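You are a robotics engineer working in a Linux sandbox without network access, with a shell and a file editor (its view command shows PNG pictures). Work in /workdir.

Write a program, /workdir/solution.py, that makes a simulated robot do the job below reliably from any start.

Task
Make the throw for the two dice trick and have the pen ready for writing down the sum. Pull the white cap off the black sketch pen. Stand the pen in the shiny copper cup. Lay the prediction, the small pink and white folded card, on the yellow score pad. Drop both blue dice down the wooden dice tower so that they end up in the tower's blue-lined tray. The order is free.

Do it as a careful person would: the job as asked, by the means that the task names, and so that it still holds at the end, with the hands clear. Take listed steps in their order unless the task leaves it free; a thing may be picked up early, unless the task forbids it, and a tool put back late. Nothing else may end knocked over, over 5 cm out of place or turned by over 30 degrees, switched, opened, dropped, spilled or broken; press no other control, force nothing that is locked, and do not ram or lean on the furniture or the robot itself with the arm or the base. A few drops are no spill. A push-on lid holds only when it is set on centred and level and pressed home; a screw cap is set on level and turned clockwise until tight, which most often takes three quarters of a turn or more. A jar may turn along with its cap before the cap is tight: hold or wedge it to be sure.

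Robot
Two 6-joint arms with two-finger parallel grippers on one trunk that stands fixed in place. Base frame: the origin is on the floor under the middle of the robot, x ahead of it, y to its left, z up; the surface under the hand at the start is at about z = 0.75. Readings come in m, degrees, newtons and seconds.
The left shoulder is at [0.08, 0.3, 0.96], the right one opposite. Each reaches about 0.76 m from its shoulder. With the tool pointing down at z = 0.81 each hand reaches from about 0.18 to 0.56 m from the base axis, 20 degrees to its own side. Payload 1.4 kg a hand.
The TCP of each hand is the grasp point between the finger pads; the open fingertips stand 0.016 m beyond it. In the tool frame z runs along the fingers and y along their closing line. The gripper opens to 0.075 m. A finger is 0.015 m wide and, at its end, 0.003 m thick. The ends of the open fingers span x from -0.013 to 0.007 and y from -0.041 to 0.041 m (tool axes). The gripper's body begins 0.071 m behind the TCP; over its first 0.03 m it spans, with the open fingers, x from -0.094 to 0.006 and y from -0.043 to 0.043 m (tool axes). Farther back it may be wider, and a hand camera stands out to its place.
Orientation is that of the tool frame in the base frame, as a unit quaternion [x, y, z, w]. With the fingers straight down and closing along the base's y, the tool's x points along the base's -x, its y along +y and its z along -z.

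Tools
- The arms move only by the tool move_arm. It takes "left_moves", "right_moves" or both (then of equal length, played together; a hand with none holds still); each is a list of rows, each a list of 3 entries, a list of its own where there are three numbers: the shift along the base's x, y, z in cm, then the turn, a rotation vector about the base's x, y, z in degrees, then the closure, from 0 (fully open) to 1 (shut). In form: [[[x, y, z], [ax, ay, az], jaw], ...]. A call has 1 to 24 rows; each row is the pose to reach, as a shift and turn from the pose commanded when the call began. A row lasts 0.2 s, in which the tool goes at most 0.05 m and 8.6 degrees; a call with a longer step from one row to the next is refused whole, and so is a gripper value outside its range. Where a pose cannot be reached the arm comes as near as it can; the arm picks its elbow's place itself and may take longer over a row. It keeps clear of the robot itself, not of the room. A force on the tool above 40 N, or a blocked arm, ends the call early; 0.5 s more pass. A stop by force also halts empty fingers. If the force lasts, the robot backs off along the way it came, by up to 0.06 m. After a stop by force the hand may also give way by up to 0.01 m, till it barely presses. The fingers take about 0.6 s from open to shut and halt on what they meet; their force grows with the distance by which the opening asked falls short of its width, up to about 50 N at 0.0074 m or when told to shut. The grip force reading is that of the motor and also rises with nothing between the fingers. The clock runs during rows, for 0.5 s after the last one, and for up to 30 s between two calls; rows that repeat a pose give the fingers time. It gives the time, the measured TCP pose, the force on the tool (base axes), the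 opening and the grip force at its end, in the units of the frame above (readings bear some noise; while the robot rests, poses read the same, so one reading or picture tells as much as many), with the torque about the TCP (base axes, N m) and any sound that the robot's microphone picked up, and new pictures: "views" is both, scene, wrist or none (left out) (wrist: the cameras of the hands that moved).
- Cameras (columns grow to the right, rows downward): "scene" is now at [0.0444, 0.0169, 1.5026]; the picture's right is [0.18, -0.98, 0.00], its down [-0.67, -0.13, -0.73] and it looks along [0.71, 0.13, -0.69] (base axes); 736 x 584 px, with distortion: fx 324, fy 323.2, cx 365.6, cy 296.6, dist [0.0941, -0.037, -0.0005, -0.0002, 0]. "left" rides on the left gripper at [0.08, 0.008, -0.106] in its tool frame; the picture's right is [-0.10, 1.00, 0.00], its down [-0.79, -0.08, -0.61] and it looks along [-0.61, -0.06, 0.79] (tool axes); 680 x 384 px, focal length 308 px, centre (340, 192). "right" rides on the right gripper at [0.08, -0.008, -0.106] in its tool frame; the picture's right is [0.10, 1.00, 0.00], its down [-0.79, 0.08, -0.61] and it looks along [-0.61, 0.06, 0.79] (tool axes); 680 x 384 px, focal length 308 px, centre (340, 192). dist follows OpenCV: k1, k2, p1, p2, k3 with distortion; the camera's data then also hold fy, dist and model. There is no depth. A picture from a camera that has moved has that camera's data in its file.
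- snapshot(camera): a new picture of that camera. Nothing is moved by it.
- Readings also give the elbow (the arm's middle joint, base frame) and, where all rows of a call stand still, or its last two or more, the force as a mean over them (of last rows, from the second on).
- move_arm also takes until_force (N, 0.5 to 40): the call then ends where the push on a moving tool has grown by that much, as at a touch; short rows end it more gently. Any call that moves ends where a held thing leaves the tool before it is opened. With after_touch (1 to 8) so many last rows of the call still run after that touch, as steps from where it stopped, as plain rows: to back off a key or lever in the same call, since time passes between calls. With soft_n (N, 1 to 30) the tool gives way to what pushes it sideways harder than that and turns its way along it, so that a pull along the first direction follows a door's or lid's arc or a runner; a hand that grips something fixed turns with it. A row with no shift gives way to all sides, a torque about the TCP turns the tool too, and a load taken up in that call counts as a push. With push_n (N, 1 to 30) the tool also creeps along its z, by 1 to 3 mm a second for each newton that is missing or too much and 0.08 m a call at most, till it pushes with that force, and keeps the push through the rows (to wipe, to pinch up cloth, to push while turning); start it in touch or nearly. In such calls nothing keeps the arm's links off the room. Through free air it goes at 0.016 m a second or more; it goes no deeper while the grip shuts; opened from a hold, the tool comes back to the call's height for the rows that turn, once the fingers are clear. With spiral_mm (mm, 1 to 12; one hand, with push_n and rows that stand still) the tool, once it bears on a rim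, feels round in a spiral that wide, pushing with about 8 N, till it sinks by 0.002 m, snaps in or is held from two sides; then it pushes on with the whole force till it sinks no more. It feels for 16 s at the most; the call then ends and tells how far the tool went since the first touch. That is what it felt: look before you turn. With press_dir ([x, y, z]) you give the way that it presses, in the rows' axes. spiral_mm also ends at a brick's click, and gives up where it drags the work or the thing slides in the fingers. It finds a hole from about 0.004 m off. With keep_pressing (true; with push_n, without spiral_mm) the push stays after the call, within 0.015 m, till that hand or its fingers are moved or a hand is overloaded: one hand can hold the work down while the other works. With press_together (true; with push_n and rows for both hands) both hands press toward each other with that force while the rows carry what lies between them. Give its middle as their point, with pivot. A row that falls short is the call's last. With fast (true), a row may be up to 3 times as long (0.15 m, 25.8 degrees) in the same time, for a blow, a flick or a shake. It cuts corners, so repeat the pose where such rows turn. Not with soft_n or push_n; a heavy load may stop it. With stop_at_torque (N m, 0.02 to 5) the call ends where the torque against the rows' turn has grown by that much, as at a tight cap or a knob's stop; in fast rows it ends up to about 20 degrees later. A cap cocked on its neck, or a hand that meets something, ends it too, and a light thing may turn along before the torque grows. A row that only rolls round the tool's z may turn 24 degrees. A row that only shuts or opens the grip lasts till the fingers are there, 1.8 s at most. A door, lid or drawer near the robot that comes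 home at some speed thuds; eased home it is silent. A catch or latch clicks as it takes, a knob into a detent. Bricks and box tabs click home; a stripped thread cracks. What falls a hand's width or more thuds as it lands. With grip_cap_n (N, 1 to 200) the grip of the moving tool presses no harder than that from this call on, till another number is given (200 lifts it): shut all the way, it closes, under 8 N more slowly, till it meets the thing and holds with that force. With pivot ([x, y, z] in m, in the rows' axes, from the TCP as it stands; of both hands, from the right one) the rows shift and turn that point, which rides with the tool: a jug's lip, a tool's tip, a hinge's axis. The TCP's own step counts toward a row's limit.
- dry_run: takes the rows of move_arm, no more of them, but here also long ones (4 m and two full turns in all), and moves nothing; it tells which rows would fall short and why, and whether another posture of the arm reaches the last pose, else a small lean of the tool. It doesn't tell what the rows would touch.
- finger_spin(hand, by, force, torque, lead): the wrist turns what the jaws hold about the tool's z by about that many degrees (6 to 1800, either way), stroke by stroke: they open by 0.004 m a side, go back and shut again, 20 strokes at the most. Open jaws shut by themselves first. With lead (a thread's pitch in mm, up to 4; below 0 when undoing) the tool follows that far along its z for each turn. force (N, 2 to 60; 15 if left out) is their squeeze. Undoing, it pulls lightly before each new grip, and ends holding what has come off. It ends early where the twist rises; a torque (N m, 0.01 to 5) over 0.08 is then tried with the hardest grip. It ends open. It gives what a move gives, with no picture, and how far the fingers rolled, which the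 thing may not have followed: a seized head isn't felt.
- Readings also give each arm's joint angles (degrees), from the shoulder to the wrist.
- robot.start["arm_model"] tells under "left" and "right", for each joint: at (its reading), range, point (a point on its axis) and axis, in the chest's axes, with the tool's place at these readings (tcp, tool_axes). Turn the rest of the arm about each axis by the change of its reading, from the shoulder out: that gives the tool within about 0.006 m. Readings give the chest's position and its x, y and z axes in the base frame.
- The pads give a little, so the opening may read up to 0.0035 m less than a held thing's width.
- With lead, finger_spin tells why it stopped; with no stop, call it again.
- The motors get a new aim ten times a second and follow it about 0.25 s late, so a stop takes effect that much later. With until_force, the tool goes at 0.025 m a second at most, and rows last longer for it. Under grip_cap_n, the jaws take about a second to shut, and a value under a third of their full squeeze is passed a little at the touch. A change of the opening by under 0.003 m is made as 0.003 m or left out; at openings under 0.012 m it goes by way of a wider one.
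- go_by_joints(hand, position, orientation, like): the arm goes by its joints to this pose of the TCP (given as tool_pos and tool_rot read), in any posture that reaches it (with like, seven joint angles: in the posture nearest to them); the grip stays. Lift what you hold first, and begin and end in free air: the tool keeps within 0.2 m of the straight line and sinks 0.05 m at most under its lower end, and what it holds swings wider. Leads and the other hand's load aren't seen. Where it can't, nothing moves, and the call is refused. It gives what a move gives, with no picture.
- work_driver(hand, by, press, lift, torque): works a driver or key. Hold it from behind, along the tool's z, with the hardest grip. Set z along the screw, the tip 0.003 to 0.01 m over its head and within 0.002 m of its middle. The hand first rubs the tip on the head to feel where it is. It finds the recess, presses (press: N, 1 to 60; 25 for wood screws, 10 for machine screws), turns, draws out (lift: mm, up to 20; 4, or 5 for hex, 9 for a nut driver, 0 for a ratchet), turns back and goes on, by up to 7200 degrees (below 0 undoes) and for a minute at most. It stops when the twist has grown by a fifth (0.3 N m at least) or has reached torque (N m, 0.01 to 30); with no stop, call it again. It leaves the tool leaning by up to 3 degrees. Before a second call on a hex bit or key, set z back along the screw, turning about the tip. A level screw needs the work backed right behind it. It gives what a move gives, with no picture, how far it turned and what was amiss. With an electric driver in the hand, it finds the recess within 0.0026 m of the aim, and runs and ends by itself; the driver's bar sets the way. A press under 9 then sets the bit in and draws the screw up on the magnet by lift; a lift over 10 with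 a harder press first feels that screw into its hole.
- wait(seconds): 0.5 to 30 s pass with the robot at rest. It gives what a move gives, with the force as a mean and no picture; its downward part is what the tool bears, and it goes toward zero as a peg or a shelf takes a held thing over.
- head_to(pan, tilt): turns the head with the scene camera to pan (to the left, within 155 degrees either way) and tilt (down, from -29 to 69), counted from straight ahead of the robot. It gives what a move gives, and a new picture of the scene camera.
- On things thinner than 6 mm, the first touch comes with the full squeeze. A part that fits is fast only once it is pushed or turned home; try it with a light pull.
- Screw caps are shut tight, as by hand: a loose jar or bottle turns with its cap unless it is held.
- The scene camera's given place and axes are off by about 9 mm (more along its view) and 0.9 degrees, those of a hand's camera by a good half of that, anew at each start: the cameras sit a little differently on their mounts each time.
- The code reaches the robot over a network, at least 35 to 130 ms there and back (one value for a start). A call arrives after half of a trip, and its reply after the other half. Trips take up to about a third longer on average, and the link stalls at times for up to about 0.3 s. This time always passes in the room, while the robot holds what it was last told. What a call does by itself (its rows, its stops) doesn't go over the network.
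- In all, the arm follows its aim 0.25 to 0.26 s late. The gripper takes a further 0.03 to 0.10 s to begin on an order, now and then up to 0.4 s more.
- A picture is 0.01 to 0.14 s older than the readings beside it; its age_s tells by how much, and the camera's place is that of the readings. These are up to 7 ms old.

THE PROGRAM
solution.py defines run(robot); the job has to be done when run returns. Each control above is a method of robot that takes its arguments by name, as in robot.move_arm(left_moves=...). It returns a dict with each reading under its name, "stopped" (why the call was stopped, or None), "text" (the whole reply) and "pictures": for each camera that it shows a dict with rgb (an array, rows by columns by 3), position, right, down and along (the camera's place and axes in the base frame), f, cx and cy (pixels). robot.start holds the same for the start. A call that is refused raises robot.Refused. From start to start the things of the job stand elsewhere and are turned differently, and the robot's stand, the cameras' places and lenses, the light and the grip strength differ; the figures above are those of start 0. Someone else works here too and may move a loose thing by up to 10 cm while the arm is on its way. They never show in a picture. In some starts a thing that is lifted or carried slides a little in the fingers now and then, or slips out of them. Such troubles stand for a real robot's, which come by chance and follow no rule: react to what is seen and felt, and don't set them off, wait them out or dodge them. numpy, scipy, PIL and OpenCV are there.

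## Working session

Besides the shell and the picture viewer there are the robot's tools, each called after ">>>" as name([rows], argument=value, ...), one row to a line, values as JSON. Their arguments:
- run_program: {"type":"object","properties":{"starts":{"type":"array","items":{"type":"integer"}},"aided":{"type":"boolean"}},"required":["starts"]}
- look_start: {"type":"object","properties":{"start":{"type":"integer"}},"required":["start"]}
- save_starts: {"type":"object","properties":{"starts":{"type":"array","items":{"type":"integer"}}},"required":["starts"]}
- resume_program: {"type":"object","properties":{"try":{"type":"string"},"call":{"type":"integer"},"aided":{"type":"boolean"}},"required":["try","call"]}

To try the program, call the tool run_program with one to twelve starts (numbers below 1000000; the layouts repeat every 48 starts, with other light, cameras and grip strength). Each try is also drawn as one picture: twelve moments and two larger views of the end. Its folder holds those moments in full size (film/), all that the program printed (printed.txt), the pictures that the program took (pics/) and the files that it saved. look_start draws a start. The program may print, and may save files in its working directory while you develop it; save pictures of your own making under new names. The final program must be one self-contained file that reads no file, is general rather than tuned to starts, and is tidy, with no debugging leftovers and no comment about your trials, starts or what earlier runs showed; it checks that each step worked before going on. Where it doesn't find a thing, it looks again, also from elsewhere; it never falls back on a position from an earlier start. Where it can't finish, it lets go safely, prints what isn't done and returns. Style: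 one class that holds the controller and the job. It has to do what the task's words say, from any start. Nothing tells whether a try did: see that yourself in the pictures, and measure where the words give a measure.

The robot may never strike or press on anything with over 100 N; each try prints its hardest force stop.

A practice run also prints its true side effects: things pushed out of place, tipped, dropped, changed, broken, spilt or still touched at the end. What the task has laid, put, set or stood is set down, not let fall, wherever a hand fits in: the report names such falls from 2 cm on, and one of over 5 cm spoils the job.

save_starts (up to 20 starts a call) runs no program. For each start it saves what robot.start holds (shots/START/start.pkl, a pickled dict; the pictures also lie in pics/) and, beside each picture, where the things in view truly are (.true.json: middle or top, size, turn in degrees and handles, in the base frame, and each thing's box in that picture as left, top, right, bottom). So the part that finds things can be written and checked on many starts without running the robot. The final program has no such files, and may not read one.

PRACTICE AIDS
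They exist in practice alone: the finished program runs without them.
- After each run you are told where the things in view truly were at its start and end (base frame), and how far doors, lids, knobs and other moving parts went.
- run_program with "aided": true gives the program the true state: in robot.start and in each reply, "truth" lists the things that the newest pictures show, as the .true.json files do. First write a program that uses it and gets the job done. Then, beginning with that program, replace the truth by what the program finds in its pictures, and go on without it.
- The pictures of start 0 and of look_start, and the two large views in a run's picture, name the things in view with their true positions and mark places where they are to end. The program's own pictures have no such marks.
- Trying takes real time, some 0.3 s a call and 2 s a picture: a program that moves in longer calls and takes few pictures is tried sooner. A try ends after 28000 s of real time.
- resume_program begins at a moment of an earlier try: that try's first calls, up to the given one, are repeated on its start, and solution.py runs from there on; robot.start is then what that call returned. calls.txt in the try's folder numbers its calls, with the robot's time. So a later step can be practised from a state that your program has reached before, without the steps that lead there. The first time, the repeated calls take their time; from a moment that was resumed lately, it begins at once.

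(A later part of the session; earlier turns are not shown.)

View /workdir/view/ends.png

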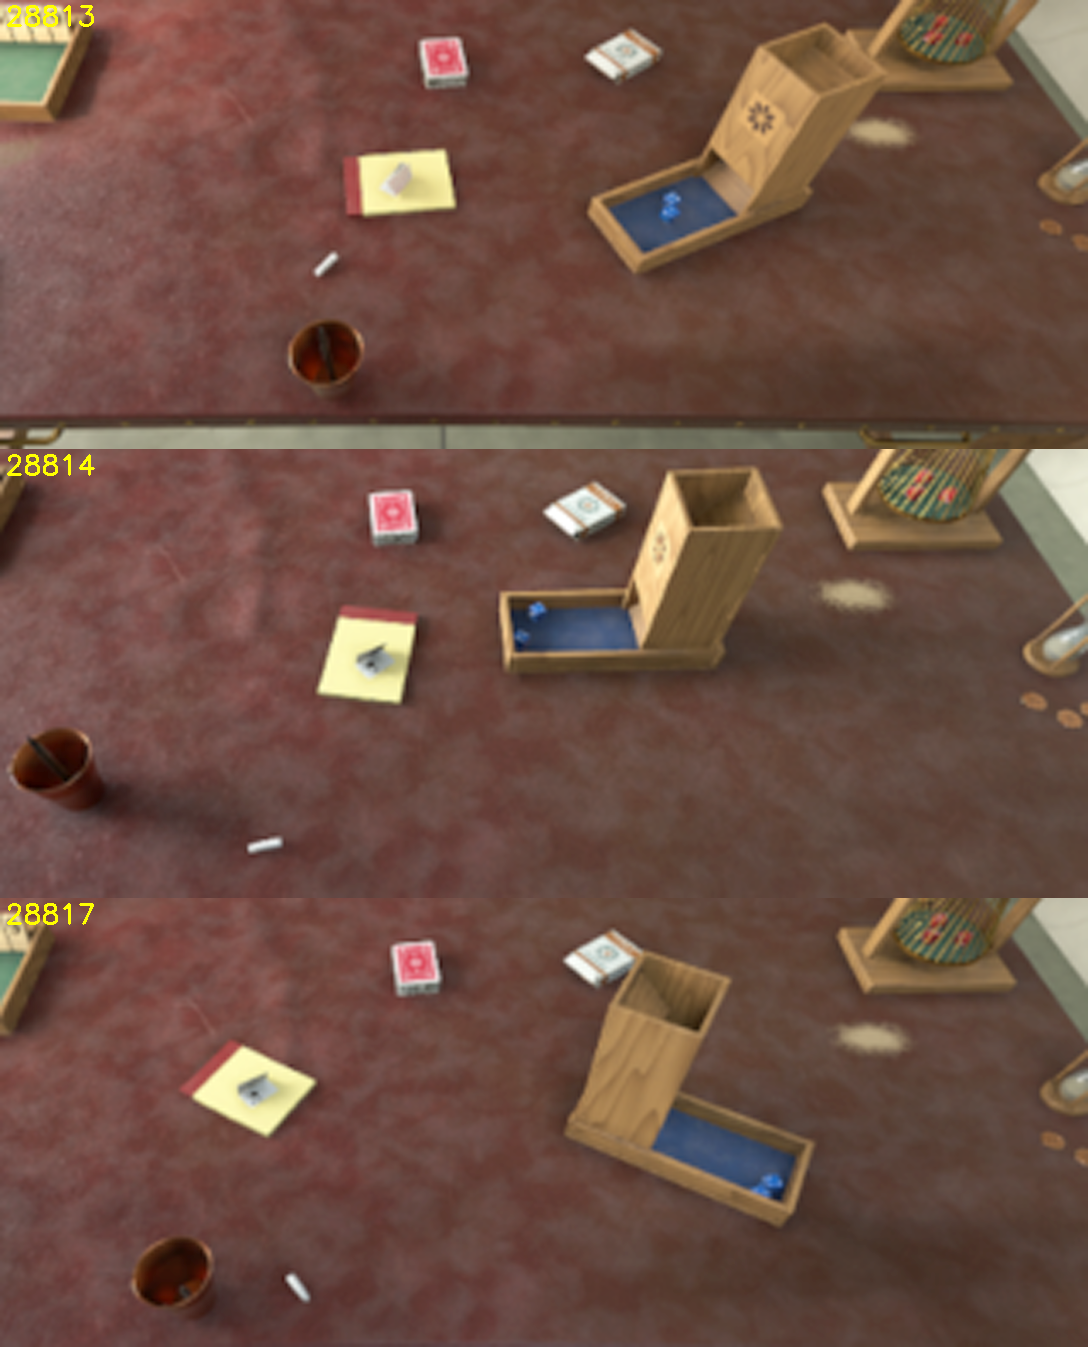

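```bash
cd /workdir; cat src/a_head.py src/b_geom.py src/c_vision.py
```

```text
"""Two dice trick: dice down the tower, card on the pad, pen uncapped and stood in the cup.

The arms and cameras are only roughly calibrated, so every hand picture is matched against the
head camera's picture of the mottled table top. That refines a model of the joint and mount errors,
and all things and poses are then handled in one true frame (metres, degrees).

The job is a loop: survey the table, check each part of the job in the pictures, and work on the first open one.
The tower is slid aside where a lively die could jump out of reach, or has got behind it, and put back afterwards.
"""
from collections import Counter, namedtuple
from contextlib import suppress
from itertools import product

import cv2
import numpy as np
from scipy.optimize import least_squares
from scipy.sparse.csgraph import dijkstra
from scipy.spatial.distance import cdist
from scipy.spatial.transform import Rotation

HANDS = ("left", "right")
SIDE = {"left": 1, "right": -1}
OTHER = {"left": "right", "right": "left"}
TABLE = 0.75
MOST_STEPS, MOST_SETBACKS, MOST_SLIDES = 40, 8, 3
UP = np.array([0.0, 0.0, 1.0])

# The arm: six joints, from the shoulder to the wrist.
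UPPER_ARM, FOREARM, WRIST, ELBOW_BEND = 0.264, 0.2522, 0.074, 13.76
WRIST_TO_TCP = np.array([0.044, 0.0, 0.1663])
JOINT_LOW = np.array([-140.0, -84.0, 31.0, -85.0, 6.0, -114.0])
JOINT_HIGH = np.array([140.0, 114.0, 168.0, 85.0, 174.0, 114.0])
JOINT_FRICTION = np.array([0.15, 0.6, 0.4, 0.25, 0.28, 0.28])
JOINT_PLAY = np.array([0.15, 0.12, 0.15, 0.25, 0.25, 0.3])
JOINT_SWEEP = np.radians([0.55, 0.55, 0.45, 0.25, 0.18, 0.11])
PARKED = np.array([-70.0, 4.0, 104.0, 66.0, 90.0, 0.0])
FULL_OPENING = 0.075
FINGERTIP = np.array([(0.006, 0.0, 0.0155), (-0.005, 0.0, 0.015)])
PINCH, PINCH_IN_AIR = np.array([0.001, 0.0, 0.01]), np.array([-0.001, 0.0, 0.006])
PALM = np.array([-0.03, 0.0, -0.045])
SIGHT = np.array([-0.42, 0.0, 0.91])
HOVER, SKIM = 0.05, 0.01
MARGIN, WIDE_BERTH = 0.004, 0.03
TRUNK = [(np.array([0.0, 0.0, 0.8]), np.eye(3), np.array([0.17, 0.45, 0.078]), 0.0),
         (np.array([0.0, 0.0, 1.2]), np.eye(3), 0.4 * UP, 0.08),
         (np.array([0.06, 0.3, 0.91]), np.eye(3), 0.09 * UP, 0.07),
         (np.array([0.06, -0.3, 0.91]), np.eye(3), 0.09 * UP, 0.07)]

# Expected size of the calibration errors. Head: turn and shift of its camera. Each arm: joint
# zeros, sag under torque, play under gravity, turn and shift of its camera.
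HEAD_ERROR = [0.6, 0.6, 0.6, 0.005, 0.005, 0.012]
ARM_ERROR = [0.8, 0.8, 0.8, 2.0, 2.0, 3.5, 0.05, 0.08, 0.3, 0.3, 0.15, 0.15,
             0.35, 0.35, 0.35, 0.0035, 0.0035, 0.007]
ERROR_SIZE = np.array(HEAD_ERROR + ARM_ERROR + ARM_ERROR)
ERROR_PART = {"scene": slice(0, 6), "left": slice(6, 24), "right": slice(24, 42)}

# The map of the table top.
MAP_CORNER, MAP_CELL, MAP_SHAPE = np.array([0.16, -0.72]), 0.002, (420, 720)
CLUTTER_HEIGHT = 0.03
SEARCH_SPOTS = [np.array([x, y, TABLE]) for x, y in ((0.42, 0.36), (0.66, 0.36), (0.68, 0.1), (0.42, 0.1),
                                                     (0.42, -0.16), (0.66, -0.16), (0.68, -0.42), (0.42, -0.42))]

# The things. Like a pose of the TCP, a place is a point and axes; its point is level with the underside.
DIE = 0.018
CUP_RIM, CUP_FOOT, CUP_HEIGHT, CUP_FLOOR = 0.039, 0.022, 0.081, 0.004
PAD_HALF, PAD_BINDING, PAD_HEIGHT = (0.0525, 0.065), 0.018, 0.008
CARD_HALF, LEAF_LENGTH, LEAF_SLOPE = (0.022, 0.0145), 0.029, 60.0
PEN_LENGTH, PEN_RADIUS, BARREL_END = 0.128, 0.004, 0.104
CAP_LENGTH, CAP_RADIUS = 0.034, 0.005
TRAY_HALF, TRAY_HEIGHT, TRAY_FLOOR, TRAY_WALL = (0.056, 0.135), 0.03, 0.008, 0.008
SHAFT_MIDDLE, SHAFT_HALF, SHAFT_HEIGHT = 0.079, 0.048, 0.23
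BAFFLE_END, OVER_TRAY = np.array([0.0, 0.089, 0.18]), np.array([0.0, -0.09, 0.074])


# ---------------------------------------------------------------------------- geometry

def rot_x(degrees):
    c, s = np.cos(np.radians(degrees)), np.sin(np.radians(degrees))
    return np.array([[1, 0, 0], [0, c, -s], [0, s, c]])


def rot_y(degrees):
    c, s = np.cos(np.radians(degrees)), np.sin(np.radians(degrees))
    return np.array([[c, 0, s], [0, 1, 0], [-s, 0, c]])


def rot_z(degrees):
    c, s = np.cos(np.radians(degrees)), np.sin(np.radians(degrees))
    return np.array([[c, -s, 0], [s, c, 0], [0, 0, 1]])


def rot_vector(vector):
    return cv2.Rodrigues(np.radians(vector))[0]


def turn_between(before, after):
    """Rotation vector, in degrees about the base's axes, from one orientation to another."""
    return Rotation.from_matrix(after @ before.T).as_rotvec(degrees=True)


def wrap(degrees, period=360.0):
    return (degrees + period / 2) % period - period / 2


def heading_of(vector):
    return np.degrees(np.arctan2(vector[1], vector[0]))


def length(vector):
    return float(np.linalg.norm(vector))


def placed(pose, points):
    return points @ pose[1].T + pose[0]


def chain(outer, inner):
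    return placed(outer, inner[0]), outer[1] @ inner[1]


def undo(pose):
    return -pose[0] @ pose[1], pose[1].T


def raised(pose, rise):
    return pose[0] + rise * UP, pose[1]


def drawn_back(pose, stroke):
    """A pose of the TCP shifted level, against the way that the fingers point."""
    return pose[0] - stroke * rot_z(heading_of(pose[1][:, 2]))[:, 0], pose[1]


def between(start, end, count):
    """Poses in even steps on the straight way from one pose to another, without the first."""
    turn = turn_between(start[1], end[1])
    return [(start[0] + share * (end[0] - start[0]), rot_vector(share * turn) @ start[1])
            for share in np.linspace(0, 1, count + 1)[1:]]


def lying(point, heading, level=TABLE):
    return np.array([point[0], point[1], level]), rot_z(heading)


def first(option):
    return option[0]


def tool_axes(heading, tilt=0.0, roll=0.0):
    """Fingers tilted from straight down toward a heading; unrolled, they close level."""
    return rot_z(heading) @ rot_y(180.0 - tilt) @ rot_z(roll)


def arm_base(hand):
    return np.array([0.06, 0.3 * SIDE[hand], 0.96])


def range_from(hand, point):
    return length((point[:2] - arm_base(hand)[:2]))


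def hands_by_range(point):
    return sorted(HANDS, key=lambda hand: range_from(hand, point))


def bearing_from(hand, point):
    return heading_of(point[:2] - arm_base(hand)[:2])


def arm_chain(hand, joints):
    """Shoulder, elbow, the two wrist joints, the axis of the second, the TCP and the tool's axes."""
    side = SIDE[hand]
    swing = rot_z(-side * joints[0])
    shoulder = arm_base(hand) + 0.02 * swing[:, 0]
    elbow = shoulder + UPPER_ARM * swing @ rot_y(joints[1])[:, 2]
    pitch_joint = elbow + FOREARM * swing @ rot_y(joints[1] + joints[2] - ELBOW_BEND)[:, 2]
    pitched = swing @ rot_y(joints[1] + joints[2] + joints[3])
    yaw_joint = pitch_joint + WRIST * pitched[:, 2]
    axes = pitched @ rot_x(-side * (joints[4] - 90.0)) @ rot_z(-side * joints[5])
    return shoulder, elbow, pitch_joint, yaw_joint, -pitched[:, 0], yaw_joint + axes @ WRIST_TO_TCP, axes


def forward(hand, joints):
    return arm_chain(hand, joints)[-2:]


def inverse(hand, position, axes):
    """The joint angles for a pose of the TCP, or None where it is out of reach."""
    side = SIDE[hand]
    wrist = position - axes @ WRIST_TO_TCP - arm_base(hand)
    swing = heading_of(wrist)
    local = rot_z(-swing) @ axes
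    pitch = np.degrees(np.arctan2(local[0, 2], local[2, 2])) % 360
    yaw = -np.degrees(np.arcsin(np.clip(local[1, 2], -1, 1)))
    roll = heading_of((rot_y(pitch) @ rot_x(yaw)).T @ local[:, 0])
    out = np.hypot(wrist[0], wrist[1]) - 0.02 - WRIST * np.sin(np.radians(pitch))
    up = wrist[2] - WRIST * np.cos(np.radians(pitch))
    cosine = (out ** 2 + up ** 2 - UPPER_ARM ** 2 - FOREARM ** 2) / (2 * UPPER_ARM * FOREARM)
    if abs(cosine) > 1:
        return None
    bend = np.arccos(cosine)
    lift = np.degrees(np.arctan2(out, up) - np.arctan2(FOREARM * np.sin(bend), UPPER_ARM + FOREARM * cosine))
    elbow = np.degrees(bend) + ELBOW_BEND
    return np.array([-side * swing, lift, elbow, pitch - lift - elbow, 90.0 - side * yaw, -side * roll])


def solve(hand, position, axes):
    """The joint angles for a pose of the TCP, or None where they would leave their ranges."""
    joints = inverse(hand, position, axes)
    return joints if joints is not None and (JOINT_LOW < joints).all() and (joints < JOINT_HIGH).all() else None


def gravity_torques(hand, joints):
    """Rough torque of the arm's weight on the shoulder, the elbow and the first two wrist joints."""
    shoulder, elbow, pitch_joint, yaw_joint, yaw_axis, _, axes = arm_chain(hand, joints)
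    centres = np.array([(shoulder + elbow) / 2, (elbow + pitch_joint) / 2, (pitch_joint + yaw_joint) / 2,
                        yaw_joint, yaw_joint + 0.06 * axes[:, 2]])
    weights = np.array([14.0, 10.0, 4.5, 4.0, 6.0])
    pitch_axis = rot_z(-SIDE[hand] * joints[0])[:, 1]
    hinges = ((shoulder, pitch_axis, 0), (elbow, pitch_axis, 1), (pitch_joint, pitch_axis, 2),
              (yaw_joint, SIDE[hand] * yaw_axis, 4))
    levers = [(weights[link:] @ (centres[link:] - point), axis) for point, axis, link in hinges]
    return np.array([lever[0] * axis[1] - lever[1] * axis[0] for lever, axis in levers])


def joint_errors(errors, torques):
    """How far the joints truly stand from their readings."""
    offsets = errors[:6].copy()
    offsets[1:5] += (errors[6:10] + [0.04, 0.06, 0.15, 0.15]) * torques
    offsets[3:5] += (errors[10:12] + 0.1) * np.tanh(torques[2:] / 0.05)
    return offsets


def box(low, high):
    return np.array(list(product(*zip(low, high))), float)


def ring(radius, height, count=20):
    angles = np.linspace(0, 2 * np.pi, count, endpoint=False)
    return np.stack([radius * np.cos(angles), radius * np.sin(angles), np.full(count, height)], axis=1)


def finger_solids(opening):
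    """Convex pieces of the fingers and the gripper's body, in the tool frame."""
    tip = [(6, 0, 15.5), (6, 3, 15.5), (-4, 0, 15), (-4, 3, 15)]
    waist = [(6, 0, -10), (6, 7.3, -10), (-29.5, 0, -10)]
    root = [(6, 23.5, -50), (6, 25, -70), (6, 0, -70), (-70, 0, -50), (-94, 0, -60), (-94, 25, -60)]
    solids = [(np.array(piece) / 1000 + [0, opening / 2, 0]) * [1, side, 1]
              for side in (1, -1) for piece in (tip + waist, waist + root)]
    return solids + [box((-0.094, -0.05, -0.09), (0.006, 0.05, -0.064))]


def hand_spheres(opening, mount):
    """Spheres (x, y, z, radius) that cover the hand and its camera, in the tool frame."""
    finger = np.array([(5, 1.5, 14, 2), (-7, 1.5, 13, 3), (2, 3, 0, 4), (0, 5, -15, 6), (-2, 9, -32, 9),
                       (-5, 13, -55, 12), (-17, 3, 0, 4), (-28, 4, -15, 6), (-42, 7, -34, 9),
                       (-62, 10, -52, 11), (-84, 13, -65, 12), (-35, 13, -58, 13)]) / 1000
    finger = finger + [0, opening / 2, 0, 0]
    rail = [(x, y, -0.078, 0.016) for x in (-0.008, -0.044, -0.08) for y in (-0.03, 0.0, 0.03)]
    motors = [(-0.044, 0, -0.11, 0.032), (-0.044, 0, -0.165, 0.034), (-0.08, 0, -0.10, 0.018)]
    stalk = [(x, 0, -0.116, 0.008) for x in (0.0, 0.025, 0.05, 0.07)]
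    camera = mount[0] + box((-0.011, -0.011, -0.023), (0.011, 0.011, -0.001)) @ mount[1]
    return np.vstack([finger, finger * [1, -1, 1, 1], rail, motors, stalk, np.c_[camera, np.full(8, 0.002)]])


def arm_spheres(hand, joints, on_hand):
    """Spheres that cover the arm from the elbow on, in the base frame; those on the hand come first."""
    _, elbow, pitch_joint, yaw_joint, yaw_axis, position, axes = arm_chain(hand, joints)
    links = [(*(yaw_joint + 0.055 * yaw_axis), 0.04), (*pitch_joint, 0.045), (*elbow, 0.055)]
    links += [(*(elbow + share * (pitch_joint - elbow)), 0.042) for share in (0.25, 0.5, 0.75)]
    return np.vstack([np.c_[on_hand[:, :3] @ axes.T + position, on_hand[:, 3]], links])


def arm_solids(hand, joints):
    """Convex solids that cover the arm up to the gripper's body, in the base frame."""
    shoulder, elbow, pitch_joint, yaw_joint, yaw_axis, *pose = arm_chain(hand, joints)
    ball = np.vstack([ring(0.7, -0.7, 8), ring(1, 0, 12), ring(0.7, 0.7, 8), UP, -UP])
    links = ((shoulder, elbow, 0.07), (elbow, pitch_joint, 0.06), (pitch_joint, yaw_joint + 0.055 * yaw_axis, 0.052))
    on_hand = (box((-0.1, -0.045, -0.21), (0.0, 0.045, -0.08)), box((0.0, -0.025, -0.14), (0.105, 0.025, -0.095)))
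    return ([np.vstack([start + radius * ball, end + radius * ball]) for start, end, radius in links] +
            [placed(pose, solid) for solid in on_hand])


def solid_distance(solid, points):
    """Distance of points from a block: centre, axes, half sizes and the radius round its z axis."""
    centre, axes, half, radius = solid
    beyond = np.abs((points - centre) @ axes) - half
    flat = np.linalg.norm(np.maximum(beyond[:, :2], 0), axis=1) + np.minimum(beyond[:, :2].max(axis=1), 0) - radius
    return np.hypot(np.maximum(flat, 0), np.maximum(beyond[:, 2], 0)) + np.minimum(np.maximum(flat, beyond[:, 2]), 0)


def share_hidden(points, camera, solids):
    """The share of some points that solids hide, or nearly hide, from a camera."""
    lines = np.linspace(points, [camera], 16)[1:].reshape(-1, 3)
    gaps = np.reshape([solid_distance(solid, lines) for solid in solids], (-1, len(points)))
    return (gaps < 0.01).any(axis=0).mean()


# ---------------------------------------------------------------------------- pictures

def ramp(values, low, high):
    return np.clip((values - low) / (high - low), 0, 1)


def disc(radius):
    return cv2.getStructuringElement(cv2.MORPH_ELLIPSE, (2 * radius + 1,) * 2)


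def make_view(picture, zoom=1):
    """A picture without lens distortion, split into log colour ratios and brightness."""
    lens = np.array([[picture["f"], 0, picture["cx"]], [0, picture.get("fy", picture["f"]), picture["cy"]], [0, 0, 1]])
    rgb = np.asarray(picture["rgb"], np.float32)
    zoomed = np.diag([zoom, zoom, 1.0]) @ lens
    if zoom != 1 or "dist" in picture:
        size = (rgb.shape[1] * zoom, rgb.shape[0] * zoom)
        maps = cv2.initUndistortRectifyMap(lens, np.array(picture.get("dist", [0.0] * 5), float), None, zoomed,
                                           size, cv2.CV_32FC1)
        rgb = cv2.remap(rgb, *maps, cv2.INTER_LINEAR)
    smooth = cv2.GaussianBlur(rgb, (0, 0), 0.9) + 4
    return {"lens": zoomed, "red": np.log(smooth[..., 0] / smooth[..., 1]), "light": smooth[..., 1].copy(),
            "warm": np.log(smooth[..., 1] / smooth[..., 2]), "colours": {}, "grounds": {}, "zoom": zoom,
            "valid": np.ones(rgb.shape[:2], np.float32), "at": np.array(picture["position"], float),
            "axes": np.array([picture["right"], picture["down"], picture["along"]], float)}


def project(view, points):
    seen = (points - view["at"]) @ view["axes"].T @ view["lens"].T
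    return seen[..., :2] / np.maximum(seen[..., 2:], 0.005)


def sight_lines(view, pixels):
    """Directions, in the camera's own axes, through pixels."""
    return np.c_[pixels, np.ones(len(pixels))] @ np.linalg.inv(view["lens"]).T


def onto_level(at, directions, height):
    return at + directions * (height - at[2]) / np.minimum(directions[:, 2:], -1e-3)


def map_points(cells):
    return np.c_[MAP_CORNER + MAP_CELL * np.asarray(cells, float), np.full(len(cells), TABLE)]


def map_range(point):
    """The distance of each cell of the map from a point."""
    rows, columns = np.ogrid[:MAP_SHAPE[0], :MAP_SHAPE[1]]
    row, column = (point[:2] - MAP_CORNER) / MAP_CELL
    return np.hypot(rows - row, columns - column) * MAP_CELL


def map_distance(taken):
    """The distance of each cell of the map from the nearest one that is taken."""
    return cv2.distanceTransform(np.uint8(~taken), cv2.DIST_L2, 5).clip(0, 500) * MAP_CELL


def map_cells(points):
    cells = np.rint((np.atleast_2d(points)[:, :2] - MAP_CORNER) / MAP_CELL).astype(int)
    return tuple(np.clip(cells, 0, np.array(MAP_SHAPE) - 1).T)


def to_map(view, image, height=TABLE):
    """An image laid flat on a level plane: rows run along x, columns along y."""
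    plane = np.array([[0, MAP_CELL, MAP_CORNER[0]], [MAP_CELL, 0, MAP_CORNER[1]], [0, 0, height]])
    plane[:, 2] -= view["at"]
    warp = view["lens"] @ view["axes"] @ plane
    flat = cv2.warpPerspective(image, warp, MAP_SHAPE[::-1], flags=cv2.INTER_LINEAR | cv2.WARP_INVERSE_MAP)
    rows, columns = np.ogrid[:MAP_SHAPE[0], :MAP_SHAPE[1]]
    return flat * (warp[2, 0] * columns + warp[2, 1] * rows + warp[2, 2] > 0.02)


def paint(image, view, solids, value, margin=0):
    """Draws the outlines of convex solids, filled, into an image."""
    for solid in solids:
        ahead = solid[(solid - view["at"]) @ view["axes"][2] > 0.01]
        if len(ahead):
            hull = cv2.convexHull(np.clip(project(view, ahead), -4000, 4000).astype(np.int32))
            cv2.fillConvexPoly(image, hull, value)
            cv2.polylines(image, [hull], True, value, 2 * margin + 1)
    return image


def bare_table(view):
    red, warm = view["red"], view["warm"]
    bare = (red > 0.24) & (red + warm < 1.3) & (warm > -0.3) & (warm < np.minimum(1.2 * red - 0.1, 0.45))
    return bare.astype(np.float32) * view["valid"]


def table_points(view):
    """Points all over the table top: the convex hull of the largest stretch of its colour."""
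    bare = cv2.morphologyEx(bare_table(view).astype(np.uint8), cv2.MORPH_OPEN, np.ones((13, 13)))
    outline = max(cv2.findContours(bare, cv2.RETR_EXTERNAL, cv2.CHAIN_APPROX_SIMPLE)[0], key=cv2.contourArea)
    inside = cv2.fillConvexPoly(np.zeros_like(bare), cv2.convexHull(outline), 1)
    pixels = np.argwhere(inside[::6, ::6])[:, ::-1] * 6
    return onto_level(view["at"], sight_lines(view, pixels) @ view["axes"], TABLE)


def table_pattern(view, farthest=2.0):
    """The table top's mottling on the map, with even contrast, and where it is known."""
    known = to_map(view, cv2.erode(bare_table(view), np.ones((9, 9)))) > 0.99
    known = (known & (map_range(view["at"]) < farthest)).astype(np.float32)
    red = to_map(view, view["red"]).astype(np.float32)

    def local_mean(image, size):
        return cv2.GaussianBlur(image * known, (0, 0), size) / (cv2.GaussianBlur(known, (0, 0), size) + 1e-3)

    detail = local_mean(red, 1.2) - local_mean(red, 4.5)
    return np.clip(detail / (local_mean(np.abs(detail), 8) + 0.003), -2.5, 2.5) * known, known


def match_patches(seen, reference, reach, most=70, half=14):
    """Map cells of patches of one table pattern, and where they lie in another."""
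    (pattern, known), (target, target_known) = seen, reference
    size, border = 2 * half + 1, half + reach
    usable = (cv2.blur(known, (size, size)) > 0.7) & (cv2.blur(target_known, (size, size)) > 0.5)
    target = np.pad(target, border)
    cells = np.argwhere(usable[half:-half:6, half:-half:6]) * 6 + half
    sources, found = [], []
    for row, column in cells[np.random.default_rng(0).permutation(len(cells))[:most]]:
        fit = cv2.matchTemplate(target[row:row + 2 * border + 1, column:column + 2 * border + 1],
                                pattern[row - half:row + half + 1, column - half:column + half + 1],
                                cv2.TM_CCOEFF_NORMED)
        i, j = np.unravel_index(fit.argmax(), fit.shape)
        if fit[i, j] > 0.4 and 0 < min(i, j) and max(i, j) < 2 * reach:
            peak = [(a - c) / (2 * min(a - 2 * b + c, -1e-6)) for a, b, c in (fit[i - 1:i + 2, j], fit[i, j - 1:j + 2])]
            sources.append((row, column))
            found.append((row + i - reach + peak[0], column + j - reach + peak[1]))
    return np.array(sources, float), np.array(found, float)


def agreeing_matches(sources, found, tolerance):
    """Only the matches that one view of a plane explains."""
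    if len(sources) < 10:
        return [], []
    _, agree = cv2.findHomography(sources, found, cv2.RANSAC, tolerance)
    agree = np.zeros(len(sources), bool) if agree is None else agree.ravel() > 0
    if agree.sum() < max(10, 0.3 * len(sources)):
        return [], []
    return map_points(sources[agree]), map_points(found[agree])


def climb(score, start, steps, rounds=4):
    """Pattern search for a high score; returns the score and its place."""
    best, steps = np.array(start, float), np.array(steps, float)
    top, tried = score(best), set()
    moves = [move for move in product(*[(1, -1, 0) if step else (0,) for step in steps]) if 0 < np.abs(move).sum() < 3]
    for _ in range(rounds):
        for _ in range(12):
            before = top
            for move in moves:
                trial = best + move * steps
                if (key := tuple(trial.round(7))) not in tried and (value := score(trial)) > top:
                    top, best = value, trial
                tried.add(key)
            if top == before:
                break
        steps = steps / 2
    return top, best


def sample(image, pixels):
    pixels = np.asarray(pixels, np.float32).reshape(-1, 1, 2)
    return cv2.remap(image, pixels, None, cv2.INTER_LINEAR, borderMode=cv2.BORDER_REPLICATE)[:, 0]


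def camera_shift(views, mount):
    """How far a hand's camera sits from its given place, by the open fingers' outline, and how clear that is."""
    corners = np.array([(6, 21.3, -45), (6, 7.3, -10), (6, 5.4, 0), (6, 3.4, 12), (6, 1.5, 15.5), (2, 0, 15.3),
                        (-4, 0, 14), (-15, 0, 4), (-29, 0, -9.5)]) / 1000 + [0, FULL_OPENING / 2, 0]
    stations = np.linspace(0, len(corners) - 1, 57)
    outline = np.stack([np.interp(stations, np.arange(len(corners)), corners[:, k]) for k in range(3)], axis=1)
    images = [np.dstack([view["red"], view["warm"], 0.3 * np.log(view["light"])]) for view in views]

    def contrast(shift, gap):
        steps = []
        for side in (1, -1):
            edge = project({"at": mount[0] + shift, "axes": mount[1], "lens": views[0]["lens"]}, outline * [1, side, 1])
            along = np.gradient(edge, axis=0)
            outward = gap * along[:, ::-1] * [-1, 1] / np.linalg.norm(along, axis=1, keepdims=True)
            steps += [sample(image, edge + outward) - sample(image, edge - outward) for image in images]
        return np.tanh(np.linalg.norm(steps, axis=-1) / 0.35).mean()

    grid = np.array(list(product(range(-5, 6), range(-5, 6), range(-4, 5)))) * [0.0025, 0.0025, 0.006] @ mount[1]
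    shift = max(grid, key=lambda s: contrast(s, 5.0))
    axes = mount[1] * [[1], [1], [3]]
    for gap, step in ((4.0, 0.001), (1.8, 0.0005)):
        quality, more = climb(lambda s: contrast(shift + s @ axes, gap), np.zeros(3), [step] * 3)
        shift = shift + more @ axes
    return shift, quality
```

```bash
cd /workdir; cat src/d_things.py
```

```text
# ---------------------------------------------------------------------------- things

def block(half, low, high, middle=(0.0, 0.0)):
    return box((-half[0], -half[1], low), (half[0], half[1], high)) + [*middle, 0.0]


def rod(start, end, radius):
    """A round rod that lies along x."""
    return np.vstack([ring(radius, x, 8)[:, ::-1] for x in (start, end)]) + CAP_RADIUS * UP


HINGE = np.array([(-CARD_HALF[0], -CARD_HALF[1], 0.001), (CARD_HALF[0], -CARD_HALF[1], 0.001)])
CARD = [block(CARD_HALF, 0, 0.001),
        np.vstack([HINGE, HINGE + LEAF_LENGTH * rot_x(LEAF_SLOPE)[:, 1], HINGE + 0.026 * rot_x(45)[:, 1]])]
CUBE = block((DIE / 2, DIE / 2), 0, DIE)
TOWER = [block((SHAFT_HALF, SHAFT_HALF), 0, SHAFT_HEIGHT, (0, SHAFT_MIDDLE)), block(TRAY_HALF, 0, TRAY_HEIGHT)]
OPEN_TOWER = [block((SHAFT_HALF, SHAFT_HALF), 0, BAFFLE_END[2], (0, SHAFT_MIDDLE)), TOWER[1]] + [
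    block((SHAFT_HALF, 0.001), 0, SHAFT_HEIGHT - 0.004, (0, SHAFT_HALF - 0.003)) @ rot_z(turn) + [0, SHAFT_MIDDLE, 0]
    for turn in range(0, 360, 90)]
LINING = block((TRAY_HALF[0] - TRAY_WALL, 0.07), 0.018, 0.018, (0, -0.055))
TRAY_SPOTS = list(product((-0.035, 0.0, 0.035), (-0.115, -0.075, -0.035, 0.005), [0.018]))
FOOTPRINT = np.array(list(product(np.linspace(-1, 1, 5), np.linspace(-1, 1, 10), [0]))) * [*TRAY_HALF, 0]
STRAYS = np.array(list(product((-0.13, 0.0, 0.13), (-0.15, -0.22, -0.3), [0.0])))
CUP = np.vstack([ring(CUP_FOOT, 0), ring(CUP_RIM, CUP_HEIGHT)])
PAD = block((PAD_HALF[0], PAD_HALF[1] + PAD_BINDING), 0, PAD_HEIGHT)
BARREL, PLUG = rod(0, PEN_LENGTH, PEN_RADIUS), rod(0, 0.005, PEN_RADIUS)
CAP = rod(-CAP_LENGTH / 2, CAP_LENGTH / 2, CAP_RADIUS)
CAP_ON = rod(BARREL_END, BARREL_END + CAP_LENGTH, CAP_RADIUS)
PEN = np.vstack([BARREL[:8], CAP_ON[8:]])

# body: its convex solids. parts: solids, colour and weight of what is matched in pictures. period: the turn
# after which it looks the same. mark: what stands out best. least: the likeness from which it counts as found.
Kind = namedtuple("Kind", "body parts period mark shade least")
KINDS = {
    "tower": Kind(TOWER, [(TOWER, "tower", 0.8), ([LINING], "lining", 0.2)], 360, TOWER[0], "wood", 0.45),
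    "cup": Kind([CUP], [([ring(CUP_RIM, CUP_HEIGHT)], "copper", 1)], 0, block((0.03, 0.03), CUP_HEIGHT, CUP_HEIGHT),
                "copper", 0.5),
    "pad": Kind([PAD], [([block(PAD_HALF, 0, PAD_HEIGHT)], "white", 1)], 180, block((0.06, 0.06), 0, 0), "white", 0.65),
    "die": Kind([CUBE], [([CUBE], "blue", 1)], 90, block((DIE / 2, DIE / 2), DIE / 2, DIE / 2), "blue", 0.45),
    "pen": Kind([PEN], [([PEN], "thin", 0.6), ([CAP_ON], "ivory", 0.4)], 360, PEN, "thin", 0.45),
    "barrel": Kind([BARREL], [([BARREL], "thin", 0.8), ([PLUG], "ivory", 0.2)], 360, BARREL, "thin", 0.45),
    "card": Kind(CARD, [(CARD, "pale", 1)], 360, block((0.017, 0.017), 0.01, 0.01), "pale", 0.58),
    "cap": Kind([CAP], [([CAP], "ivory", 1)], 180, CAP, "ivory", 0.55),
}
TARGETS, DICE = ("tower", "cup", "pad"), ("first die", "second die")


def kind_of(name):
    return KINDS[name.split()[-1]]


def body_of(name, place):
    return [placed(place, solid) for solid in kind_of(name).body]


def middle_of(name, place):
    return placed(place, kind_of(name).mark.mean(axis=0))


def radius_of(name):
    return np.ptp(np.vstack(kind_of(name).body), axis=0).max() / 2


def bounds(name, place):
    """Blocks that cover a thing; the tower's mouth is left open."""
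    if name == "cup":
        return [(placed(place, (share - 1 / 6) * CUP_HEIGHT * UP), place[1], CUP_HEIGHT / 6 * UP,
                 CUP_FOOT + share * (CUP_RIM - CUP_FOOT)) for share in (1 / 3, 2 / 3, 1)]
    return [(placed(place, (solid.min(axis=0) + solid.max(axis=0)) / 2), place[1], np.ptp(solid, axis=0) / 2, 0.0)
            for solid in (OPEN_TOWER if name == "tower" else kind_of(name).body)]


def ground(view, name):
    """A channel of a view as it would be with nothing on the table."""
    if name not in view["grounds"]:
        bare = bare_table(view)
        small = [cv2.resize(image, None, fx=0.125, fy=0.125, interpolation=cv2.INTER_AREA)
                 for image in (view[name] * bare, bare)]
        total, weight = (cv2.GaussianBlur(image, (0, 0), 3) + 0.02 * cv2.GaussianBlur(image, (0, 0), 12) +
                         1e-4 * (image.mean() + 1e-3) for image in small)
        view["grounds"][name] = cv2.resize(total / weight, bare.shape[::-1])
    return view["grounds"][name]


def off_median(image):
    """How far each pixel, of values from -1 to 7, lies above the median of its neighbourhood."""
    small = cv2.resize(image, None, fx=0.5, fy=0.5, interpolation=cv2.INTER_AREA)
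    median = cv2.medianBlur(np.uint8(np.clip(32 * small + 32.5, 0, 255)), 27)
    return image - cv2.resize(median.astype(np.float32) / 32 - 1, image.shape[::-1])


def colour(view, name):
    """How well each pixel has a named colour, from 0 to 1."""
    red, warm, light = view["red"], view["warm"], view["light"]
    halo = disc(view["zoom"])

    def of(other):
        return colour(view, other)

    def excess(channel):
        return view[channel] - ground(view, channel)

    recipes = {
        "grey": lambda: ramp(red / ground(view, "red"), 0.85, 0.5) * ramp(red + warm, -0.6, -0.3),
        "gain": lambda: light / ground(view, "light"),
        "pale": lambda: cv2.erode(of("grey") * ramp(of("gain"), 0.5, 0.85), halo),
        "white": lambda: cv2.erode(of("grey") * ramp(of("gain"), 1.3, 1.9), halo),
        "dull": lambda: ramp(off_median(red), -0.08, -0.22),
        "stark": lambda: ramp(np.abs(off_median(np.log(light))), 0.25, 0.5) * ramp(red, 0.45, 0.3),
        "thin": lambda: np.maximum(of("dull"), of("stark")),
        "ivory": lambda: cv2.erode(ramp(off_median(np.log(light)), 0.25, 0.6) * ramp(red, 0.4, 0.25), halo),
        "lining": lambda: ramp(red + warm, 0.1, -0.3),
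        "blue": lambda: cv2.morphologyEx(of("lining"), cv2.MORPH_CLOSE, np.ones((5, 5))),
        "pips": lambda: ramp(cv2.morphologyEx(np.log(light + 20), cv2.MORPH_TOPHAT, disc(4)), 0.1, 0.24) * of("blue"),
        "spotted": lambda: cv2.erode(cv2.dilate(of("pips"), disc(6)), disc(3)),
        "copper": lambda: ramp(excess("red") + excess("warm"), 0.2, 0.55) * ramp(red, 0.4, 0.6),
        "wood": lambda: ramp(excess("warm") - excess("red"), 0.1, 0.25) * ramp(red, 0.06, 0.14),
        "tower": lambda: np.maximum(of("wood"), ramp(red + warm, 0.3, 0.0) * ramp(of("gain"), 2, 1.5)),
    }
    if name not in view["colours"]:
        view["colours"][name] = recipes[name]().astype(np.float32)
    return view["colours"][name]


def evidence(view, solids, name, unsure=()):
    """A colour's vote and the share that can be seen, within the outlines of convex solids and round them."""
    outlines = [project(view, solid) for solid in solids]
    corners = np.vstack(outlines)
    band = int(np.clip(0.25 * np.sqrt(cv2.contourArea(cv2.convexHull(corners.astype(np.float32)))), 4, 18))
    low, high = corners.min(axis=0).astype(int) - band - 1, corners.max(axis=0).astype(int) + band + 2
    start, end = np.maximum(low, 0), np.minimum(high, view["valid"].shape[::-1])
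    if (end <= start).any() or (high - low).max() > 1200:
        return np.zeros((2, 2))
    inside, around = np.zeros((2, *(high - low)[::-1]), np.uint8)
    for outline in outlines:
        hull = cv2.convexHull(np.rint((outline - low) * 16).astype(np.int32))
        cv2.fillConvexPoly(inside, hull, 255, cv2.LINE_AA, 4)
        cv2.polylines(around, [hull], True, 255, 2 * band, cv2.LINE_AA, 4)
    around = cv2.subtract(around, inside)
    for solid in unsure:
        cv2.fillConvexPoly(around, cv2.convexHull(np.rint(project(view, solid) - low).astype(np.int32)), 0)
    window = np.s_[start[1]:end[1], start[0]:end[0]]
    crop = np.s_[start[1] - low[1]:end[1] - low[1], start[0] - low[0]:end[0] - low[0]]
    valid = view["valid"][window]
    vote = (colour(view, name)[window] - 0.5) * valid
    return np.array([[np.vdot(image, mask[crop].astype(np.float32)) / (cv2.sumElems(mask)[0] + 1)
                      for image in (vote, valid)] for mask in (inside, around)])


def telling_views(name, place, views):
    """The cup is known by its mouth, which has to be seen from above."""
    lines = [view["at"] - middle_of(name, place) for view in views] if name == "cup" else [UP] * len(views)
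    return [view for view, line in zip(views, lines) if line[2] > 0.4 * length(line)]


def likeness(name, place, views, sharpness=2):
    """From 0 to 1: how well a thing's colours fill its outline and, with some `sharpness`, end at it."""
    unsure, total = body_of(name, place) if name == "cup" else [], 0.0
    for solids, shade, weight in kind_of(name).parts:
        votes = np.zeros((2, 2))
        for view in telling_views(name, place, views):
            votes += evidence(view, [placed(place, solid) for solid in solids], shade, unsure)
        fill, spill = votes[:, 0] / np.maximum(votes[:, 1], 0.5)
        total += weight * (0.5 + fill) * (0.5 - spill) ** sharpness
    return total


def share_seen(name, place, views):
    shares = [evidence(view, body_of(name, place), "gain")[0, 1] for view in telling_views(name, place, views)]
    return max(shares, default=0.0)


def fit_place(name, views, middle, headings=None, level=TABLE):
    """The best likeness and place of a thing whose mark lies near a point."""
    kind = kind_of(name)
    size, centre = np.ptp(kind.mark, axis=0)[:2], kind.mark.mean(axis=0)
    steps = np.r_[size / 4, np.clip(12 * size.min() / size.max(), 3, 12) * (kind.period > 0)]

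    def improve(place, steps, rounds):
        def varied(values):
            return chain(place, lying(centre + [*values[:2], 0] - rot_z(values[2]) @ centre, values[2], 0.0))

        quality, values = climb(lambda values: likeness(name, varied(values), views), np.zeros(3), steps, rounds)
        return quality, varied(values)

    headings = np.arange(0, max(kind.period, 1), 30) if headings is None else headings
    rough = [improve(lying(middle - rot_z(heading) @ centre, heading, level), steps * [1, 1, 0], 2)
             for heading in headings]
    return max((improve(place, steps, 5) for _, place in sorted(rough, key=first)[-3:]), key=first)


def without_slide(name, place, last):
    """A rod with a hidden end seems to slide along itself; where it lies on its last line, that is taken back."""
    aside = placed(undo(last), middle_of(name, place))[1]
    turn = wrap(heading_of(place[1][:, 0]) - heading_of(last[1][:, 0]), 180)
    if abs(aside) > 0.01 or abs(turn) > 10:
        return place
    centre = kind_of(name).mark.mean(axis=0)
    return chain(last, lying(centre + [0, aside, 0] - rot_z(turn) @ centre, turn, 0.0))


def find(name, views, region, count=3):
    """Likenesses and places of what looks like a thing in a region of the map."""
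    kind = kind_of(name)
    half = np.ptp(kind.mark, axis=0)[:2] / 2 / MAP_CELL
    reach = int(1.8 * half.max()) + 4
    grid = np.stack(np.mgrid[-reach:reach + 1, -reach:reach + 1], axis=-1)
    turns = [0] if half[0] == half[1] else np.arange(0, 180, 25 * half[1] / half[0] + 4)
    low, high = TABLE + kind.mark[:, 2].min(), TABLE + kind.mark[:, 2].max()
    flat = np.mean([np.minimum(to_map(view, shade * view["valid"], low),
                               1 - to_map(view, (1 - shade) * view["valid"], high))
                    for view in views for shade in [colour(view, kind.shade)]], axis=0)
    answers = []
    for turn in turns:
        beyond = (np.abs(grid @ rot_z(turn)[:2, :2]) - half).max(axis=-1)
        inside, around = beyond < 0, (beyond > 1) & (beyond < 3 + 0.6 * half.min())
        answers.append(cv2.filter2D(flat, -1, (inside / inside.sum() - around / around.sum()).astype(np.float32)))
    best, found = np.max(answers, axis=0) * region, []
    while len(found) < count and best.max() > 0.12:
        cell = np.unravel_index(best.argmax(), best.shape)
        turn, middle = turns[np.argmax([answer[cell] for answer in answers])], map_points([cell])[0]
        headings = np.arange(turn, turn + kind.period, 180) if len(turns) > 1 else None
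        found.append(fit_place(name, views, middle, headings))
        best[map_range(middle) < 0.008 + 1.4 * half.max() * MAP_CELL] = 0
    return found


# ---------------------------------------------------------------------------- grasps

def pinch(point, heading, tilt, floor=None, lean=0.0):
    """The pose of the TCP, in a thing's frame, with the fingertips round a point and `floor` above its underside."""
    axes = rot_x(lean) @ tool_axes(heading, tilt)
    position = np.array(point, float) - axes @ (PINCH_IN_AIR if floor is None else PINCH)
    if floor is not None:
        position[2] = floor - (FINGERTIP @ axes.T)[:, 2].min()
    return position, axes


# Costs and grasps. The card is taken by the faces of its raised leaf, the pen with the fingertips on the table.
TILTS = (0, 15, 30, 42, 52)
DIE_GRASPS = [((wrap(heading, 90) / 20) ** 2 + tilt / 60, pinch((0, 0, DIE / 2), heading, tilt, 0.002))
              for heading in range(0, 360, 15) for tilt in TILTS if heading % 90 != 45]
CARD_GRASPS = [(abs(tilt) / 60 + cost, pinch((0, 0, 0.018), heading, tilt, floor, lean))
               for heading in (0, 180) for tilt in (-30, -15) + TILTS
               for cost, floor, lean in ((0, 0.007, 0), (4, 0.014, 0), (5, 0.01, 15), (5, 0.01, -15),
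                                         (9, 0.013, 28), (9, 0.013, -28))]
PEN_GRASPS = [(tilt / 60 + 100 * abs(along - 0.06), pinch((along, 0, PEN_RADIUS), heading, tilt, -0.002))
              for along in (0.06, 0.025, 0.095) for heading in (0, 180) for tilt in TILTS]
RIM_GRASPS = [(tilt / 60 + abs(wall) / 45, chain(lying((0, SHAFT_MIDDLE), wall, SHAFT_HEIGHT),
                                                 pinch((0, 0.003 - SHAFT_HALF, 0), heading, tilt, -0.02)))
              for wall in (0, 90, -90) for heading in (0, 180) for tilt in (*TILTS, 60)]
BUTT = np.array([0.024, 0.0, PEN_RADIUS])
BUTT_GRASPS = [(abs(tilt - 40) / 20, pinch(BUTT, 0, tilt, -0.002)) for tilt in (35, 40, 48)]
CAP_GRASP = pinch((BARREL_END + 0.021, 0, CAP_RADIUS), 180, 52)
CAP_SEAT = np.array([BARREL_END + CAP_LENGTH / 2, 0.0, 0.0]), np.eye(3)
TIP_GRASP = pinch((BARREL_END - 0.012, 0, CAP_RADIUS), 180, 55)
NO_LOAD = np.zeros((0, 4))
OPENINGS = {"die": 0.05, "card": 0.048, "pen": 0.036, "barrel": 0.036, "cap": 0.03, "tower": 0.04}
HELD_WIDTHS = {"die": (0.012, 0.027), "card": (0.004, 0.014), "pen": (0.003, 0.011), "barrel": (0.003, 0.011),
               "cap": (0.004, 0.013), "tower": (0.002, 0.013)}
DROP_OPENING = 0.03
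FALLS = (0.036, 0.043, 0.055, 0.07)
UNGUARDED = 14
RAKE_TIP = np.array([0.012, 0.0, -0.005])
STROKES = (0.07, 0.04, 0.025)
PULLS = (0.07, 0.1)


def opening_for(name):
    return OPENINGS[name.split()[-1]]


def load_spheres(name, grasp):
    """Spheres that mark out a held thing, in the tool frame."""
    points = np.vstack(kind_of(name).body)
    corners = box(points.min(axis=0), points.max(axis=0))
    centres = placed(undo(grasp), np.vstack([corners, (corners + corners.mean(axis=0)) / 2]))
    return np.c_[centres, np.full(len(centres), 0.001)]


def hardship(hand, pose, clearance, rise):
    """How awkward it is to come down onto a pose; infinite where it can't be done."""
    postures = []
    for step in {0.0, rise}:
        postures.append(solve(hand, *raised(pose, step)))
        if postures[-1] is None:
            return np.inf
    gap, slack = min(map(clearance, postures)), np.minimum(postures - JOINT_LOW, JOINT_HIGH - postures).min()
    return np.inf if gap < 0.002 else 3 * ramp(gap, 0.025, 0.0) ** 2 + ramp(slack, 15, 0)
```

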